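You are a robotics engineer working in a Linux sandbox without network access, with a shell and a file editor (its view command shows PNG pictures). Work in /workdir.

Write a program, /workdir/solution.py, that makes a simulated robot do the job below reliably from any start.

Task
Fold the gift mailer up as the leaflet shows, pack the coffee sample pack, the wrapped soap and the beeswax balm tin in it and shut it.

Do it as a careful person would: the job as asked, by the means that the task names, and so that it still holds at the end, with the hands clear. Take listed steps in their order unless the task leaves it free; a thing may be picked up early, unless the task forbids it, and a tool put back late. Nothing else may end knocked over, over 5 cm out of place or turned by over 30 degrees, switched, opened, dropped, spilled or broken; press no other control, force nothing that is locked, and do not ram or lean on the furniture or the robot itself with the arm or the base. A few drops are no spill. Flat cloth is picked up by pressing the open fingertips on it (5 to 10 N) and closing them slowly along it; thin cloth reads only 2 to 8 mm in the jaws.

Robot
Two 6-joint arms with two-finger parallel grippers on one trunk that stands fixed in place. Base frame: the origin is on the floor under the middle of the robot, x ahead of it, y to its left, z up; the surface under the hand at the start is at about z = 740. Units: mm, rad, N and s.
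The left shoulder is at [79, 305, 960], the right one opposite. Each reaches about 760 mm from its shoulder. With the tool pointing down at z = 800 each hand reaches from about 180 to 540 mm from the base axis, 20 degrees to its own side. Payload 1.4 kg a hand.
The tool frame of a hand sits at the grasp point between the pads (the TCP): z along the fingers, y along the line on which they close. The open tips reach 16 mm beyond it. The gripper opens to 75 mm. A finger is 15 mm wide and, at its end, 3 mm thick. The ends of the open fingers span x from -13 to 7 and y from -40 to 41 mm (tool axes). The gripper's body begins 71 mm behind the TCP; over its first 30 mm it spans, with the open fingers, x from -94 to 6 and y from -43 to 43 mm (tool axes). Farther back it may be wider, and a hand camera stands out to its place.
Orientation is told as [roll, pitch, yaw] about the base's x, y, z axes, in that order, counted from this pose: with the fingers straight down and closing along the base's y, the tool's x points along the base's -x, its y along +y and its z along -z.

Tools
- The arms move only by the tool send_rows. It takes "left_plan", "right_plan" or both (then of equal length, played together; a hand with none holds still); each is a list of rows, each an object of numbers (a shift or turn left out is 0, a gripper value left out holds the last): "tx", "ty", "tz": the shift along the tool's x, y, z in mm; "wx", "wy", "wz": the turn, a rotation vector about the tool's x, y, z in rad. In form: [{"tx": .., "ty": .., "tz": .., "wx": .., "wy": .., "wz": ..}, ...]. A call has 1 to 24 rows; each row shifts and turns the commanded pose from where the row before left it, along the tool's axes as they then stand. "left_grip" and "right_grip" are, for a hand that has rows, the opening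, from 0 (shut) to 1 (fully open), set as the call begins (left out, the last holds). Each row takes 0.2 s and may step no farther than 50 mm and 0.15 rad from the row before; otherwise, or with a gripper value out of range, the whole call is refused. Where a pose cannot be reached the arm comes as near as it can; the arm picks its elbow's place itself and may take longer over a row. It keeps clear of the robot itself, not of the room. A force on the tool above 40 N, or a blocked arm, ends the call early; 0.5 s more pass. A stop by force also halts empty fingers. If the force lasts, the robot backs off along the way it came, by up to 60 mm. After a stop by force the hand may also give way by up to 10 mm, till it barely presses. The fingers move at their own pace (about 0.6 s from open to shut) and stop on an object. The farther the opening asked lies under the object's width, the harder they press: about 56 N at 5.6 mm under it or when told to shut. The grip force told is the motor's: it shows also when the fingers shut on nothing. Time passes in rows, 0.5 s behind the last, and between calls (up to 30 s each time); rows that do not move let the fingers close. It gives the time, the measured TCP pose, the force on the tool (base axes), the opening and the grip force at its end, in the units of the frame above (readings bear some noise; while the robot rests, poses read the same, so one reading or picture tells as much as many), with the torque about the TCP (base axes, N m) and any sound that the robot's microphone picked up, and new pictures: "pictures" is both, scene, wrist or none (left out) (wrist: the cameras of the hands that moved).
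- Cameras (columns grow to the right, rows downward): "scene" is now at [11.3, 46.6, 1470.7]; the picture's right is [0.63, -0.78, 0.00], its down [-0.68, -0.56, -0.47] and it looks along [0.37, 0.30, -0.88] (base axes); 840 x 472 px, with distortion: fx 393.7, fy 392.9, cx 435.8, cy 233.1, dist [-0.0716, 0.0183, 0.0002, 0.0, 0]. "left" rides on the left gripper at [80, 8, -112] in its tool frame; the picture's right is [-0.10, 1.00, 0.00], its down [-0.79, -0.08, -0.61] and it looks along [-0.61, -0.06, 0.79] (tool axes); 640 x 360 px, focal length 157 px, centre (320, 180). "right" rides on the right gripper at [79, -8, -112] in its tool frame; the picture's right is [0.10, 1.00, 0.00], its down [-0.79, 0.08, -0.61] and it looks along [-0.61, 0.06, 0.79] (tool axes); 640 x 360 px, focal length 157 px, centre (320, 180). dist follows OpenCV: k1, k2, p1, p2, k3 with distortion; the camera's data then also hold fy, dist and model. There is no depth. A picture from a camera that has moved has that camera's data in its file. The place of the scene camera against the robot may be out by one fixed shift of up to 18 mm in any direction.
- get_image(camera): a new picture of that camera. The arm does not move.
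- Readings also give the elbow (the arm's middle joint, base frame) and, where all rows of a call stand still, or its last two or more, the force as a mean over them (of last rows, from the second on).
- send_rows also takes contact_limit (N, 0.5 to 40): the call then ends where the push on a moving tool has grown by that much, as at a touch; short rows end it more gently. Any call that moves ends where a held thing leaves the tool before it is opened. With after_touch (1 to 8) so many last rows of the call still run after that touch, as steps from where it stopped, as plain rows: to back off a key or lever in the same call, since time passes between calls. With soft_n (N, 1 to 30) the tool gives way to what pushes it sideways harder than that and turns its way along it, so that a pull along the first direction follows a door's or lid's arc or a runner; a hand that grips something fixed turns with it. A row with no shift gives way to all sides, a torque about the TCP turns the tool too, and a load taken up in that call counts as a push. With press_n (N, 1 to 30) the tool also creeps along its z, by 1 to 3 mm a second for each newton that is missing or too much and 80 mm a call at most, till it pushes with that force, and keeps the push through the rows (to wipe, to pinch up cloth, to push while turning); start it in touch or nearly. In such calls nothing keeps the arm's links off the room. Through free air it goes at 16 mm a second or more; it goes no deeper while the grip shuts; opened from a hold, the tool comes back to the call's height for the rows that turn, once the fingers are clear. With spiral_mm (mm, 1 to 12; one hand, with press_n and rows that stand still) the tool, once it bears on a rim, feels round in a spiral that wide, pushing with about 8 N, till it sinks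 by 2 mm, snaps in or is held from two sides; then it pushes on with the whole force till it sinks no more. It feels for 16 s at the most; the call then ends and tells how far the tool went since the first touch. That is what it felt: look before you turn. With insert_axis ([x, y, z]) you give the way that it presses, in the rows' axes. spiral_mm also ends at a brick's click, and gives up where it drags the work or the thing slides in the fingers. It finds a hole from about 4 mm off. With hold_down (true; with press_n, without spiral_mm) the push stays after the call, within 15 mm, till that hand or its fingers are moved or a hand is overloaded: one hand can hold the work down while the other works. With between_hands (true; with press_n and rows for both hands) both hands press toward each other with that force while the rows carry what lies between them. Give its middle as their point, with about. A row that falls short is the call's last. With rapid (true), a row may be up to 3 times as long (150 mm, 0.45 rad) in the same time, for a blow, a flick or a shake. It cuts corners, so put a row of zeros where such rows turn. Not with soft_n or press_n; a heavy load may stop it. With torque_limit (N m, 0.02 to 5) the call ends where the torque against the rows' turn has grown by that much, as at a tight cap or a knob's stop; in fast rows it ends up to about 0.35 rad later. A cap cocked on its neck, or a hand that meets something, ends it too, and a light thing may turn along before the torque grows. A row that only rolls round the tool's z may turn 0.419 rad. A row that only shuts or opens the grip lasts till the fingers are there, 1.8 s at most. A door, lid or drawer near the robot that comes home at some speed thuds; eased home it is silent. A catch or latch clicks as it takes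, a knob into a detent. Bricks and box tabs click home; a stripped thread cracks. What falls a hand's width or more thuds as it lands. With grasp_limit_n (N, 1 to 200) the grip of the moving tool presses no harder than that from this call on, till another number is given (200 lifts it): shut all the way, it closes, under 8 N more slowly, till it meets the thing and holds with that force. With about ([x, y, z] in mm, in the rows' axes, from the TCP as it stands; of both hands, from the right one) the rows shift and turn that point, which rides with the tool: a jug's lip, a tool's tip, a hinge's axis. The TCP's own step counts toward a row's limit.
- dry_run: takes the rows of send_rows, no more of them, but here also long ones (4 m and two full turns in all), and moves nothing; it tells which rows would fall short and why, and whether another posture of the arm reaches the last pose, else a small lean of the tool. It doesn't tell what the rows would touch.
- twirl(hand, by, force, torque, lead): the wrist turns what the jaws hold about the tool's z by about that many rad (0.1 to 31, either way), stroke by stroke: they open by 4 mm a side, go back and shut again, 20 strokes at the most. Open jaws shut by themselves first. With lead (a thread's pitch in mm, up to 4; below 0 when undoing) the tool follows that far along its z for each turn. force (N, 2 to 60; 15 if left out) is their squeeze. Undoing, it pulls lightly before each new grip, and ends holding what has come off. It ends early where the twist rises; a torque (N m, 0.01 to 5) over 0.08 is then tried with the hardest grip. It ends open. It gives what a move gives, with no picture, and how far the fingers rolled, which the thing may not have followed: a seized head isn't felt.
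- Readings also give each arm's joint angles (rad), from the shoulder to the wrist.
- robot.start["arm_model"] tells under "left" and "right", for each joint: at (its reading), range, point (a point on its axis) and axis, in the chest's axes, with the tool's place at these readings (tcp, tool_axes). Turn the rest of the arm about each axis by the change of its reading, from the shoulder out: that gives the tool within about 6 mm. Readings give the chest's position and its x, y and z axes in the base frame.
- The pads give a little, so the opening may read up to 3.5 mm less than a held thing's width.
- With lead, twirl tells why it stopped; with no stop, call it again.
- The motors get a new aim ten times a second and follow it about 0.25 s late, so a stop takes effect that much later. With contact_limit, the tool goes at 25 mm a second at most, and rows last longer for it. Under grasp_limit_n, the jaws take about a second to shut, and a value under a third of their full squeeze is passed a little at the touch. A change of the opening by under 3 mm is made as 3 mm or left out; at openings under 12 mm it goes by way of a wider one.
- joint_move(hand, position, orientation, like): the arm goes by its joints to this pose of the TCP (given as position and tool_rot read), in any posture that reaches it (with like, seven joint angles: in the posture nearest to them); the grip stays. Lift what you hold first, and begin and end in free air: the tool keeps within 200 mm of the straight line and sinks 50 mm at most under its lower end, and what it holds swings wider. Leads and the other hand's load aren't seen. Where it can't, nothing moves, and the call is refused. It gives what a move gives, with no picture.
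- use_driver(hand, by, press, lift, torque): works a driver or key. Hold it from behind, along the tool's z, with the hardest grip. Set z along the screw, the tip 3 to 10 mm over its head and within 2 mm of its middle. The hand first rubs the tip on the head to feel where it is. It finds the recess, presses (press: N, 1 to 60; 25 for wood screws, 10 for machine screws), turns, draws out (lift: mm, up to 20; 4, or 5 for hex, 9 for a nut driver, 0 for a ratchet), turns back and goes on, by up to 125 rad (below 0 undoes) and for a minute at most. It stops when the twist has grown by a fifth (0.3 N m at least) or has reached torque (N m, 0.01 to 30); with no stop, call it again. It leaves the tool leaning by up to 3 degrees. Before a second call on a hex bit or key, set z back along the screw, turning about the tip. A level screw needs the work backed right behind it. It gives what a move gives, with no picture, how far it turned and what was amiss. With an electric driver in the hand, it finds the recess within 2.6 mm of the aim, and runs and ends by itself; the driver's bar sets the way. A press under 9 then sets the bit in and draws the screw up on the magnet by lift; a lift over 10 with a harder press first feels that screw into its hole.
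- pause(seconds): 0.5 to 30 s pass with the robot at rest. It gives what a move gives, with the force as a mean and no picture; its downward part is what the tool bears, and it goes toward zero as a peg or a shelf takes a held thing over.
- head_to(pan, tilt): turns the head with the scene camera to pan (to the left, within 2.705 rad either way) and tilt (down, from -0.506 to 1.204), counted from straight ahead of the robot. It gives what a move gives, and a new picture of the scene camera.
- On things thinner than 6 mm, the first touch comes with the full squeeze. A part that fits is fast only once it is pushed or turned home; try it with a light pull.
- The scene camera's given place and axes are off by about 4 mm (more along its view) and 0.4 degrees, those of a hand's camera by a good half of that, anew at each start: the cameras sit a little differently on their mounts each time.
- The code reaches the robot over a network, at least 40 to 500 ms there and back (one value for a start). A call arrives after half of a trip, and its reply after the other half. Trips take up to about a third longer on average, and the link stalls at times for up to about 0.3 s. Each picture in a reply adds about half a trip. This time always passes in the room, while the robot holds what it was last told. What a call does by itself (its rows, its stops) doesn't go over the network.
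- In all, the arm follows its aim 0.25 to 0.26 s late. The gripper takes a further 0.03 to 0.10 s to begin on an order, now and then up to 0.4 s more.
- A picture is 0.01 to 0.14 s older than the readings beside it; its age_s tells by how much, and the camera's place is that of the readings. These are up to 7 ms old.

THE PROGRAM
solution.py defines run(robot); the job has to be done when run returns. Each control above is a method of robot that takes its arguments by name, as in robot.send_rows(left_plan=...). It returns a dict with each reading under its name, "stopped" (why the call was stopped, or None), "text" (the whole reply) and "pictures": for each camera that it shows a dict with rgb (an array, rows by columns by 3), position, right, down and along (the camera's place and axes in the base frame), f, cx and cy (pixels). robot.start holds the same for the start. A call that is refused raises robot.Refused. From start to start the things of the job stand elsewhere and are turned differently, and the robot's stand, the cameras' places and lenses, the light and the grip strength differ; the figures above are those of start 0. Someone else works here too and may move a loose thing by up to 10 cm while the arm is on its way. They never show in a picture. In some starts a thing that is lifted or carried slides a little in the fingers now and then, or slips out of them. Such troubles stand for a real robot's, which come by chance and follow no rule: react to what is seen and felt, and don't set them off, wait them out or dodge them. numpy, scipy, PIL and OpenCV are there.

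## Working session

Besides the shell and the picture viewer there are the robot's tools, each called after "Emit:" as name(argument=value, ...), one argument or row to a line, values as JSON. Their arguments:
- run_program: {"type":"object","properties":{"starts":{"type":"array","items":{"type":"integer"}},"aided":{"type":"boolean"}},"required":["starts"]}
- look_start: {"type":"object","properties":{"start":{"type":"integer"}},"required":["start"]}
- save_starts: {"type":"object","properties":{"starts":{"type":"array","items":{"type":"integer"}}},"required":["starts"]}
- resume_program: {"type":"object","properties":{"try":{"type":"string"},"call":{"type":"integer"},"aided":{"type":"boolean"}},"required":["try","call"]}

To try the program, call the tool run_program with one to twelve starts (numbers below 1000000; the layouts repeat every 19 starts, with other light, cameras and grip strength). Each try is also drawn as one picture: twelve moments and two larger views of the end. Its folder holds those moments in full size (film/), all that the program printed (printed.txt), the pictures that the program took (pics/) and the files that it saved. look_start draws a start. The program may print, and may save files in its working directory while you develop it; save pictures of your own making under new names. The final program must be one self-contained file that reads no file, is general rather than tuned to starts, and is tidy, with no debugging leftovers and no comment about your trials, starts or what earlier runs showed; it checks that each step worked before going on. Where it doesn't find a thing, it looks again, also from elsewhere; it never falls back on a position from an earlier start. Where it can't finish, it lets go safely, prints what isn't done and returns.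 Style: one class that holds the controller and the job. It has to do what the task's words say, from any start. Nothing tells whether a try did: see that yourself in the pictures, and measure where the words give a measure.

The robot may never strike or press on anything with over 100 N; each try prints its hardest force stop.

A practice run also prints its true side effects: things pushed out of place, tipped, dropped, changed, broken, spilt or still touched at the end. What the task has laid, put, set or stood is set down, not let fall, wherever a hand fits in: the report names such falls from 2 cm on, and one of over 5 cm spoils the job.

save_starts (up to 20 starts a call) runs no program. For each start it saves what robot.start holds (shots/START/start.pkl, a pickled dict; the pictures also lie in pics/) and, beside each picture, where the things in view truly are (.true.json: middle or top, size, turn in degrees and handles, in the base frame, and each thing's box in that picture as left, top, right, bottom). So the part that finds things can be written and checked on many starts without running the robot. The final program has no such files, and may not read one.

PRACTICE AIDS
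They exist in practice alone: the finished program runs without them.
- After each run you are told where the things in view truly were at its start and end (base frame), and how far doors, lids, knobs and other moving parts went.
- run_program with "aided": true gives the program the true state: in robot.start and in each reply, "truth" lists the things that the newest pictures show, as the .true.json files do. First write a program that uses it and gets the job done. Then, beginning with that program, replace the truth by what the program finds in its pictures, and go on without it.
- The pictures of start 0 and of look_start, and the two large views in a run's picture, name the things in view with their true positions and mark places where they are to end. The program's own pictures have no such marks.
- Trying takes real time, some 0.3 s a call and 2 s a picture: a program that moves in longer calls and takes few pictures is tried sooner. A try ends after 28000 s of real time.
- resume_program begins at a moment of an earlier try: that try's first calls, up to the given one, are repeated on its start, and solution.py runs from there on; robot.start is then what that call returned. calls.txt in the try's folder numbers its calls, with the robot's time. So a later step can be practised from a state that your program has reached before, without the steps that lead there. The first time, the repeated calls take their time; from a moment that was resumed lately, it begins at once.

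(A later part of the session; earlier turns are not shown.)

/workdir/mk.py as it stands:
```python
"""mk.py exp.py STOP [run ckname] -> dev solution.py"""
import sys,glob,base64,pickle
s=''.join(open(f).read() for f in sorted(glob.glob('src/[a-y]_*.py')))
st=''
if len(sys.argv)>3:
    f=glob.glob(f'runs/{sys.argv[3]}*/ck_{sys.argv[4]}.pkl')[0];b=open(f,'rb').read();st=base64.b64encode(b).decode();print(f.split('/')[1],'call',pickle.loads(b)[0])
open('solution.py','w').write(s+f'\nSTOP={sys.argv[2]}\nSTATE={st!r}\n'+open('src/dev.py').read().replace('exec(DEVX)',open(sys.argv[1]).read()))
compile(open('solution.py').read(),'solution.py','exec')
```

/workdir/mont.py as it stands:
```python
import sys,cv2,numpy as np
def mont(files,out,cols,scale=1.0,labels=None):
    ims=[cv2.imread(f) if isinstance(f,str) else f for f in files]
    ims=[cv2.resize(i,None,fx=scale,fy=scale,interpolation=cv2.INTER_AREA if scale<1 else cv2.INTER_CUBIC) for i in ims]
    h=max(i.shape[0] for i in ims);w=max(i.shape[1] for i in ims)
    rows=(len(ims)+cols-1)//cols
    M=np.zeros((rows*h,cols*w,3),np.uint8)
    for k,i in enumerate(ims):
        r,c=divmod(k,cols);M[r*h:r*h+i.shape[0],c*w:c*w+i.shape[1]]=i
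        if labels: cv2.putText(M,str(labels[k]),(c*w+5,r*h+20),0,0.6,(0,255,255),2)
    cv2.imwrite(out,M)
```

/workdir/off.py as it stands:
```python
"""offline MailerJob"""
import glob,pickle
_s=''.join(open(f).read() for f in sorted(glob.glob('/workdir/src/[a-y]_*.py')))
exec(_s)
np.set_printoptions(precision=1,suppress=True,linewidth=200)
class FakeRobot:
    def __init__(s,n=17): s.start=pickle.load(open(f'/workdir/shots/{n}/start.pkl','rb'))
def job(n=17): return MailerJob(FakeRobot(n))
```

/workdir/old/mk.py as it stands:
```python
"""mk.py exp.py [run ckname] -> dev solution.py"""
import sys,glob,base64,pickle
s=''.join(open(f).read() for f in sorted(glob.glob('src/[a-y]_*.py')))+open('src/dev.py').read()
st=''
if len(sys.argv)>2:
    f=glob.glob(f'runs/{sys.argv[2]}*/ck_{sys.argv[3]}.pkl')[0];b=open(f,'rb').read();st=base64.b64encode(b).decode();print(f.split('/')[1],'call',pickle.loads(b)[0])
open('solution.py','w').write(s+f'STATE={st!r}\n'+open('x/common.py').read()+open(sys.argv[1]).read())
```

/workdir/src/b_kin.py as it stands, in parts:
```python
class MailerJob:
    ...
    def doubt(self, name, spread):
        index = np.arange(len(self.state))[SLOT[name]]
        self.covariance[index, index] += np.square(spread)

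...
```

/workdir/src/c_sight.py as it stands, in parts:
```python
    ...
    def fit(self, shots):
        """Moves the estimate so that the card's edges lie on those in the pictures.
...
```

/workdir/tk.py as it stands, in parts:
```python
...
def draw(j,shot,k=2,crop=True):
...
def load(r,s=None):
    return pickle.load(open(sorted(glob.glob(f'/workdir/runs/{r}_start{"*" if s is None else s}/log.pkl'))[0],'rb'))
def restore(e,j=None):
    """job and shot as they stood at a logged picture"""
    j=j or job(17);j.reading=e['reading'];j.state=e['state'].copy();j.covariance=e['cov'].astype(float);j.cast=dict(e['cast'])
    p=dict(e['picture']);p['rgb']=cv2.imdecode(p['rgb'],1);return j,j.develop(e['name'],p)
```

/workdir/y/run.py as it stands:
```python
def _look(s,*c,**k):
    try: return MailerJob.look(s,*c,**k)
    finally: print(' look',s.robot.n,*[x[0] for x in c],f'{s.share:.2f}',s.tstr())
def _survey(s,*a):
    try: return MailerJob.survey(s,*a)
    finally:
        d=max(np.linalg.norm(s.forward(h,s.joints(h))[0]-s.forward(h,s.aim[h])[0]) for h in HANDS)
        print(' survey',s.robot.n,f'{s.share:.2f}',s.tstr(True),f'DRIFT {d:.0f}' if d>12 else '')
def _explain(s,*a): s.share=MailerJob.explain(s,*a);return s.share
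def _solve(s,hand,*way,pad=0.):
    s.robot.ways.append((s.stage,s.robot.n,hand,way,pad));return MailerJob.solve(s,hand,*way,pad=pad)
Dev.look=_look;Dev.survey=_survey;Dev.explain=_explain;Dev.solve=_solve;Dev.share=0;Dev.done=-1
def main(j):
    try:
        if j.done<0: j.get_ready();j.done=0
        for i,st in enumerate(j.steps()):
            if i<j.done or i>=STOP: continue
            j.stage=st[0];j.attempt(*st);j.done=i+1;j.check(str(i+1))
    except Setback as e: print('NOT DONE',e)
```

Emit:
run_program(
  starts=[1,5],
  aided=true,
)

```text
start 1: the program ran to its end; ended at 396 s after 188 calls; force stops 0; side effects: none; picture: runs/081_start1/film.png
truly, at the start (base frame, mm): gift mailer middle [327.0, 201.0, 741.0], turned -146.0 degrees; coffee sample pack middle [460.0, -103.0, 756.0], turned -82.0 degrees; gift mailer inside top [329.0, 197.0, 743.0], turned -146.0 degrees; wrapped soap middle [374.0, -114.0, 756.0], turned -82.0 degrees; beeswax balm tin middle [302.0, -124.0, 756.0], turned -82.0 degrees; gift mailer front wall middle [285.0, 263.0, 741.0], turned to 0.0 degrees (shut 90.0, open 0.0); gift mailer back wall middle [369.0, 138.0, 741.0], turned to -0.0 degrees (shut 90.0, open 0.0); gift mailer left outer wall middle [423.0, 264.0, 741.0], turned to -0.0 degrees (shut 90.0, open 0.0); gift mailer left front ear middle [374.0, 321.0, 741.0], turned to -0.0 degrees (shut 90.0, open 0.0); gift mailer left back ear middle [456.0, 198.0, 741.0], turned to 0.0 degrees (shut 90.0, open 0.0); gift mailer right outer wall middle [231.0, 137.0, 741.0], turned to -0.0 degrees (shut 90.0, open 0.0); gift mailer left wall top middle [448.0, 281.0, 741.0], turned to -0.0 degrees (shut 90.0, open 0.0); gift mailer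 right front ear middle [198.0, 204.0, 741.0], turned to -0.0 degrees (shut 90.0, open 0.0); gift mailer right back ear middle [280.0, 80.0, 741.0], turned to 0.0 degrees (shut 90.0, open 0.0); gift mailer lid middle [410.0, 76.0, 741.0], turned to -0.0 degrees (shut 90.0, open 0.0); gift mailer right wall top middle [206.0, 120.0, 741.0], turned to -0.0 degrees (shut 90.0, open 0.0)
truly, at the end (base frame, mm): gift mailer middle [375.0, 194.0, 742.0], turned 14.0 degrees; coffee sample pack middle [460.0, -103.0, 756.0], turned -82.0 degrees; gift mailer inside top [374.0, 198.0, 743.0], turned 14.0 degrees; wrapped soap middle [374.0, -114.0, 756.0], turned -82.0 degrees; beeswax balm tin middle [302.0, -124.0, 756.0], turned -82.0 degrees; gift mailer tuck flap middle [358.0, 265.0, 908.0], turned to 23.9 degrees (shut 90.0, open 0.0); gift mailer left lid wing middle [265.0, 239.0, 840.0], turned to 0.1 degrees (shut 90.0, open 0.0); gift mailer lid middle [359.0, 262.0, 840.0], turned to 4.3 degrees (shut 90.0, open 0.0); gift mailer right lid wing middle [452.0, 285.0, 840.0], turned to 0.1 degrees (shut 90.0, open 0.0); gift mailer left back ear middle [259.0, 222.0, 766.0], turned to 0.0 degrees (shut 90.0, open 0.0); gift mailer back wall middle [362.0, 248.0, 767.0], turned to 75.7 degrees (shut 90.0, open 0.0); yellow t-shirt middle [537.0, -335.0, 773.0], its own corners (two of the hem, then the upper outer ends) [[540.0, -401.0, 741.0], [542.0, -345.0, 741.0], [635.0, -307.0, 741.0], [459.0, -393.0, 746.0]], the middle of its top edge [543.0, -253.0, 742.0], 20% lying open; gift mailer right back ear middle [465.0, 273.0, 766.0], turned to 0.1 degrees (shut 90.0, open 0.0); checked napkin middle [527.0, 721.0, 765.0], its own corners [[496.0, 724.0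, 741.0], [556.0, 648.0, 745.0], [602.0, 724.0, 779.0], [438.0, 753.0, 742.0]], 20% lying open
truly, parts that move: gift mailer front wall turns from 90 (shut) to 0 (open) degrees: 0 at the start, 0 to 143.4 on the way, 85.6 at the end; gift mailer back wall turns from 90 (shut) to 0 (open) degrees: -0 at the start, -0 to 133.3 on the way, 75.7 at the end; gift mailer left outer wall turns from 90 (shut) to 0 (open) degrees: -0 at the start, -0 to -0 on the way, 0 at the end; gift mailer left front ear turns from 90 (shut) to 0 (open) degrees: -0 at the start, -14.6 to 0.1 on the way, -0.7 at the end; gift mailer left back ear turns from 90 (shut) to 0 (open) degrees: 0 at the start, 0 to 0 on the way, 0 at the end; gift mailer right outer wall turns from 90 (shut) to 0 (open) degrees: -0 at the start, -0 to 0.1 on the way, -0 at the end; gift mailer left wall top turns from 90 (shut) to 0 (open) degrees: -0 at the start, -0 to -0 on the way, -0 at the end; gift mailer right front ear turns from 90 (shut) to 0 (open) degrees: -0 at the start, -14.6 to 0.1 on the way, -0.7 at the end
. -116.] err [ 1.3  9.1 -0. ]  
 look 19 l r s 0.99 box [ 349.  217. -116.] err [-2.2  7.9  0.6] 
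 survey 25 0.42 box [308. 206. -92.] err [-1.2  7.6  0.6]  
 look 29 l r s 0.99 box [308. 206. -92.] err [-1.8  7.6  0.3] 
 survey 35 0.99 box [307. 189. -61.] err [-1.4  7.5  0.5]  
 look 40 l r s 1.00 box [307. 189. -61.] err [-2.9  7.1  0.2] 
 survey 46 1.00 box [331. 174. -34.] err [-2.6  7.4  0.6]  
 look 51 l r s 0.99 box [331. 174. -34.] err [-3.5  7.   0.2] 
 survey 58 0.99 box [350. 174. -13.] err [-2.4  6.8  0.4]  
 look 63 l r s 0.99 box [350. 174. -13.] err [-3.2  6.2  0.3] 
 survey 70 0.99 box [348. 173.  -3.] err [-2.6  6.8  0.5]  
 look 75 l r s 0.99 box [348. 173.  -3.] err [-3.2  6.4 -0. ] 
 survey 82 0.99 box [364. 176.   3.] err [-2.9  6.9  0.9]  
 look 87 l r s 0.99 box [364. 176.   4.] err [-3.6  6.6  0.2] 
 survey 94 0.98 box [377. 177.   5.] err [-3.9  6.9  0.1]  
Trying again to prise up the front wall: the mailer does not get to where it is worked on.
 survey 98 0.98 box [377. 177.   5.] err [-4.1  6.7  0. ]  
 look 100 l 0.99 box [377. 177.   5.] err [-5.7  4.6  0.5] fw=-0(4)
Trying again to prise up the front wall: the edge of the front wall is not in the fingers.
 survey 111 0.99 box [376. 187.   5.] err [-5.7  6.2  0.1]  
 look 113 l 0.99 box [376. 187.   5.] err [-5.8  5.7  0.8] 
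Trying again to prise up the front wall: the edge of the front wall is not in the fingers.
 survey 123 0.99 box [375. 200.   4.] err [-5.8  6.1  0.7]  
 look 128 l r s 0.99 box [375. 200.   4.] err [-6.4  5.9  0.6] 
 survey 134 0.98 box [380. 180.   7.] err [-5.9  6.   0.9]  
 look 136 l 0.99 box [380. 180.   7.] err [-6.2  5.2  0.8] 
 look 147 l 1.00 box [380. 178.   8.] err [-7.8  6.1  0.7] 
 survey 149 0.98 box [380. 178.   8.] err [-6.1  5.6  0.2]  
== checkpoint 1 149 box [380. 178.   8.] err [-6.1  5.6  0.2] 
 look 151 l 0.93 box [380. 178.   7.] err [-5.2  5.4  1.1] 
 look 161 l 0.93 box [380. 179.   7.] err [-5.1  4.9  1. ] tf=25(19)
 survey 163 0.98 box [380. 179.   8.] err [-6.1  5.9  0.3] tf=25(36) 
== checkpoint 2 163 box [380. 179.   8.] err [-6.1  5.9  0.3] tf=25(36)
 look 165 l 0.71 box [380. 179.   8.] err [-6.3  6.7  0.9] fw=24(85)
 look 169 r 0.83 box [380. 179.   8.] err [-6.2  7.2  0.8] fw=24(85)
 look 176 l 0.96 box [380. 180.   8.] err [-4.4  7.4  1. ] tf=25(29) lfe=-10(-7)
 survey 188 0.95 box [375. 194.  14.] err [-5.3  5.9  0.6] bw=76 l=4 tf=24(29) 
== checkpoint 3 188 box [375. 194.  14.] err [-5.3  5.9  0.6] bw=76 l=4 tf=24(29)

start 5: the program ran to its end; ended at 254 s after 116 calls; force stops 0; side effects: none; picture: runs/081_start5/film.png
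truly, at the start (base frame, mm): gift mailer middle [506.0, 123.0, 741.0], turned -73.0 degrees; coffee sample pack middle [518.0, -233.0, 756.0], turned -87.0 degrees; gift mailer inside top [509.0, 124.0, 743.0], turned -73.0 degrees; wrapped soap middle [431.0, -237.0, 756.0], turned -87.0 degrees; beeswax balm tin middle [358.0, -241.0, 756.0], turned -87.0 degrees; goods board middle [443.0, -237.0, 744.0], turned -87.0 degrees; gift mailer front wall middle [433.0, 101.0, 741.0], turned to 0.0 degrees (shut 90.0, open 0.0); gift mailer left front ear middle [404.0, 203.0, 741.0], turned to -0.0 degrees (shut 90.0, open 0.0); gift mailer right front ear middle [465.0, 0.0, 741.0], turned to -0.0 degrees (shut 90.0, open 0.0); gift mailer left outer wall middle [473.0, 233.0, 741.0], turned to -0.0 degrees (shut 90.0, open 0.0); gift mailer right outer wall middle [538.0, 13.0, 741.0], turned to -0.0 degrees (shut 90.0, open 0.0); gift mailer right inner wall middle [555.0, -44.0, 741.0], turned to 0.0 degrees (shut 90.0, open 0.0); gift mailer left wall top middle [464.0, 262.0, 741.0], turned to -0.0 degrees (shut 90.0, open 0.0); gift mailer right wall top middle [547.0, -16.0, 741.0], turned to -0.0 degrees (shut 90.0, open 0.0); gift mailer left inner wall middle [456.0, 289.0, 741.0], turned to -0.0 degrees (shut 90.0, open 0.0); gift mailer back wall middle [578.0, 145.0, 741.0], turned to -0.0 degrees (shut 90.0, open 0.0)
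truly, at the end (base frame, mm): gift mailer middle [365.0, 198.0, 742.0], turned 7.0 degrees; coffee sample pack middle [518.0, -233.0, 756.0], turned -87.0 degrees; gift mailer inside top [364.0, 202.0, 743.0], turned 7.0 degrees; wrapped soap middle [431.0, -237.0, 756.0], turned -87.0 degrees; beeswax balm tin middle [358.0, -241.0, 756.0], turned -87.0 degrees; gift mailer tuck flap middle [355.0, 274.0, 908.0], turned to 25.0 degrees (shut 90.0, open 0.0); gift mailer left lid wing middle [261.0, 256.0, 840.0], turned to 0.2 degrees (shut 90.0, open 0.0); gift mailer lid middle [356.0, 268.0, 840.0], turned to -0.8 degrees (shut 90.0, open 0.0); gift mailer right lid wing middle [451.0, 280.0, 840.0], turned to 0.1 degrees (shut 90.0, open 0.0); gift mailer left back ear middle [253.0, 239.0, 766.0], turned to -1.2 degrees (shut 90.0, open 0.0); gift mailer back wall middle [358.0, 252.0, 768.0], turned to 77.8 degrees (shut 90.0, open 0.0); gift mailer right back ear middle [463.0, 266.0, 766.0], turned to -1.2 degrees (shut 90.0, open 0.0); goods board middle [443.0, -237.0, 744.0], turned -87.0 degrees; gift mailer left outer wall middle [251.0, 183.0, 741.0], turned to -0.0 degrees (shut 90.0, open 0.0)
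truly, parts that move: gift mailer front wall turns from 90 (shut) to 0 (open) degrees: 0 at the start, 0 to 143.3 on the way, 85.6 at the end; gift mailer left front ear turns from 90 (shut) to 0 (open) degrees: -0 at the start, -14.4 to 0.1 on the way, -1.4 at the end; gift mailer right front ear turns from 90 (shut) to 0 (open) degrees: -0 at the start, -14.4 to 0.1 on the way, -1.4 at the end; gift mailer left outer wall turns from 90 (shut) to 0 (open) degrees: -0 at the start, -0 to -0 on the way, -0 at the end; gift mailer right outer wall turns from 90 (shut) to 0 (open) degrees: -0 at the start, -0 to 0.1 on the way, -0 at the end; gift mailer right inner wall turns from 90 (shut) to 0 (open) degrees: 0 at the start, 0 to 0 on the way, 0 at the end; gift mailer left wall top turns from 90 (shut) to 0 (open) degrees: -0 at the start, -0 to -0 on the way, -0 at the end; gift mailer right wall top turns from 90 (shut) to 0 (open) degrees: -0 at the start, -0 to -0 on the way, 0 at the end
 look 7 l r s 0.98 box [506. 123. -73.] err [  7.5 -10.9   0.2] 
Trying again to prise up the front wall: the left hand cannot reach [286. 234. 743.].
 survey 15 0.97 box [506. 123. -73.] err [  7.2 -11.   -0.2]  
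 look 19 l r s 0.98 box [506. 123. -73.] err [  8.1 -10.7   0.1] 
 survey 25 0.99 box [421. 139. -44.] err [  7.7 -10.7   0.4]  
 look 30 l r s 0.99 box [421. 139. -44.] err [ 8.3 -6.8 -0.2] 
 survey 38 0.98 box [385. 184. -11.] err [ 7.9 -7.  -0.1]  
 look 43 l r s 0.99 box [385. 184. -11.] err [ 7.5 -4.  -0.1] 
 survey 50 0.98 box [364. 187.   0.] err [ 7.7 -3.8 -0.3]  
 look 55 l r s 0.99 box [364. 187.   0.] err [ 7.8 -3.  -0.4] 
 survey 62 0.98 box [368. 186.   6.] err [ 8.  -3.2 -0.3]  
 look 64 l 1.00 box [368. 186.   6.] err [ 5.9 -2.6 -0. ] 
 look 75 l 1.00 box [369. 184.   6.] err [ 5.3 -2.7 -0.4] 
 survey 77 0.95 box [369. 184.   6.] err [ 7.2 -2.2 -0.3]  
== checkpoint 1 77 box [369. 184.   6.] err [ 7.2 -2.2 -0.3] 
 look 79 l 0.93 box [369. 184.   6.] err [ 7.8 -1.6 -0.4] 
 look 89 l 0.92 box [368. 186.   6.] err [ 8.7 -1.2 -0.1] 
 survey 91 0.96 box [368. 186.   6.] err [ 7.1 -2.5 -0.2] tf=26(33) 
== checkpoint 2 91 box [368. 186.   6.] err [ 7.1 -2.5 -0.2] tf=26(33)
 look 93 l 0.68 box [368. 186.   6.] err [ 7.1 -2.5 -0.2] fw=24(86)
 look 97 r 0.90 box [368. 186.   6.] err [ 6.9 -1.6 -0.3] fw=24(86)
 look 104 l 0.97 box [368. 186.   6.] err [ 8.2 -1.4 -0.5] lfe=-10(-13)
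 survey 116 0.97 box [365. 198.   7.] err [ 6.5 -2.1  0. ] bw=78 tf=25(28) 
== checkpoint 3 116 box [365. 198.   7.] err [ 6.5 -2.1  0. ] bw=78 tf=25(28)
```

```bash
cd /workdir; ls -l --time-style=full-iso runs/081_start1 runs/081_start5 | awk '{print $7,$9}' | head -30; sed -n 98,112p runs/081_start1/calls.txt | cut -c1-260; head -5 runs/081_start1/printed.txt
```

```text
 
 
00:00:00.000000000 calls.txt
18:21:59.737596815 ck_1.pkl
18:22:44.257311014 ck_2.pkl
18:24:36.971323149 ck_3.pkl
18:24:50.255323560 film
00:00:00.000000000 film.png
18:24:36.983323149 log.pkl
18:24:35.716500066 pics
18:24:36.971323149 printed.txt
18:14:44.715327306 solution.py
18:24:36.987009925 ways.pkl
 
 
 
00:00:00.000000000 calls.txt
18:18:45.721476574 ck_1.pkl
18:19:31.324167001 ck_2.pkl
18:21:25.926482299 ck_3.pkl
18:21:37.671317605 film
00:00:00.000000000 film.png
18:21:25.931317242 log.pkl
18:21:24.609804728 pics
18:21:25.926482299 printed.txt
18:14:44.711136409 solution.py
18:21:25.935166952 ways.pkl
98 195.3 s get_image
99 199.5 s send_rows
100 199.7 s get_image
101 201.4 s send_rows
102 202.3 s send_rows
103 203.2 s send_rows
104 204.9 s send_rows
105 211.0 s send_rows
106 212.3 s pause
107 213.9 s send_rows
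108 216.4 s send_rows
109 217.3 s send_rows
110 221.0 s send_rows
111 221.2 s get_image
112 225.4 s send_rows
 look 8 l r s 0.99 box [ 327.  201. -147.] err [1.1 8.5 0.4] 
 survey 15 0.99 box [ 350.  217. -116.] err [ 1.3  9.1 -0. ]  
 look 19 l r s 0.99 box [ 349.  217. -116.] err [-2.2  7.9  0.6] 
 survey 25 0.42 box [308. 206. -92.] err [-1.2  7.6  0.6]  
 look 29 l r s 0.99 box [308. 206. -92.] err [-1.8  7.6  0.3] 
```

```bash
cd /workdir && cat > t18.py <<'EOF'
from tk import *
L=load('081',1)
for e in L:
    if 95<e['n']<150: print(e['n'],e['name'],end='; ')
ims=[]
for n in (25,100,147,149,163):
    e=[x for x in L if x['n']==n][0];j,sh=restore(e);j.doubt('box',(3,3,2));print(n,j.fit([sh]),j['front wall'],j['tuck flap']);ims.append(draw(j,sh))
mont(ims,'v/a.png',2,.6)
EOF
python t18.py
```

```text
98 scene; 100 left; 111 scene; 113 left; 123 scene; 126 left; 127 right; 128 scene; 134 scene; 136 left; 147 left; 149 scene; 25 (np.float64(-38.965987165210535), np.float64(0.16312974855166848)) 0.003686792057048926 0.015070750788231497
100 (np.float64(55.73486428416058), np.float64(0.9885859253213732)) 3.4688926025961297 0.09375336955505342
147 (np.float64(60.620330577282054), np.float64(0.9953879981554951)) 21.10874797658504 0.14392096801531057
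149 (np.float64(57.29689424588692), np.float64(0.9866101101976807)) 22.575471695453967 0.14405237165606352
163 (np.float64(67.73408439903908), np.float64(0.9736993382618406)) 85.0567903621676 19.749294523573763
```

```bash
cd /workdir && ls && wc -l src/* x/*
```

```text
L.py
cam.py
dry.py
dv.py
e1.py
e10.py
e2.py
e3.py
e4.py
e5.py
e6.py
e7.py
e8.py
e9.py
err.py
err2.py
fit0.py
fitguard.py
fr.py
fr2.py
fs.py
g.sh
geo.py
guard.npy
guard_data.pkl
kin.py
kin17.pkl
lay.py
lib0.py
lib1.py
mk.py
mont.py
off.py
old
pics
plot.py
runs
shots
show.py
solution.py
src
start0
t1.py
t10.py
t11.py
t12.py
t13.py
t14.py
t15.py
t16.py
t17.py
t18.py
t2.py
t3.py
t4.py
t5.py
t6.py
t7.py
t8.py
t9.py
tk.py
v
x
y
   189 src/a_head.py
   123 src/b_kin.py
   242 src/c_sight.py
   145 src/d_find.py
    47 src/dev.py
   116 src/e_motion.py
   153 src/f_place.py
    83 src/g_fold.py
    44 src/y_job.py
    22 x/a.py
    20 x/b.py
     4 x/c.py
   106 x/close.py
   167 x/common.py
    11 x/d.py
     5 x/drag.py
    18 x/e.py
    51 x/f.py
   180 x/g.py
    21 x/pack.py
    18 x/rock.py
    14 x/s.py
    51 x/sides.py
  1830 total
```

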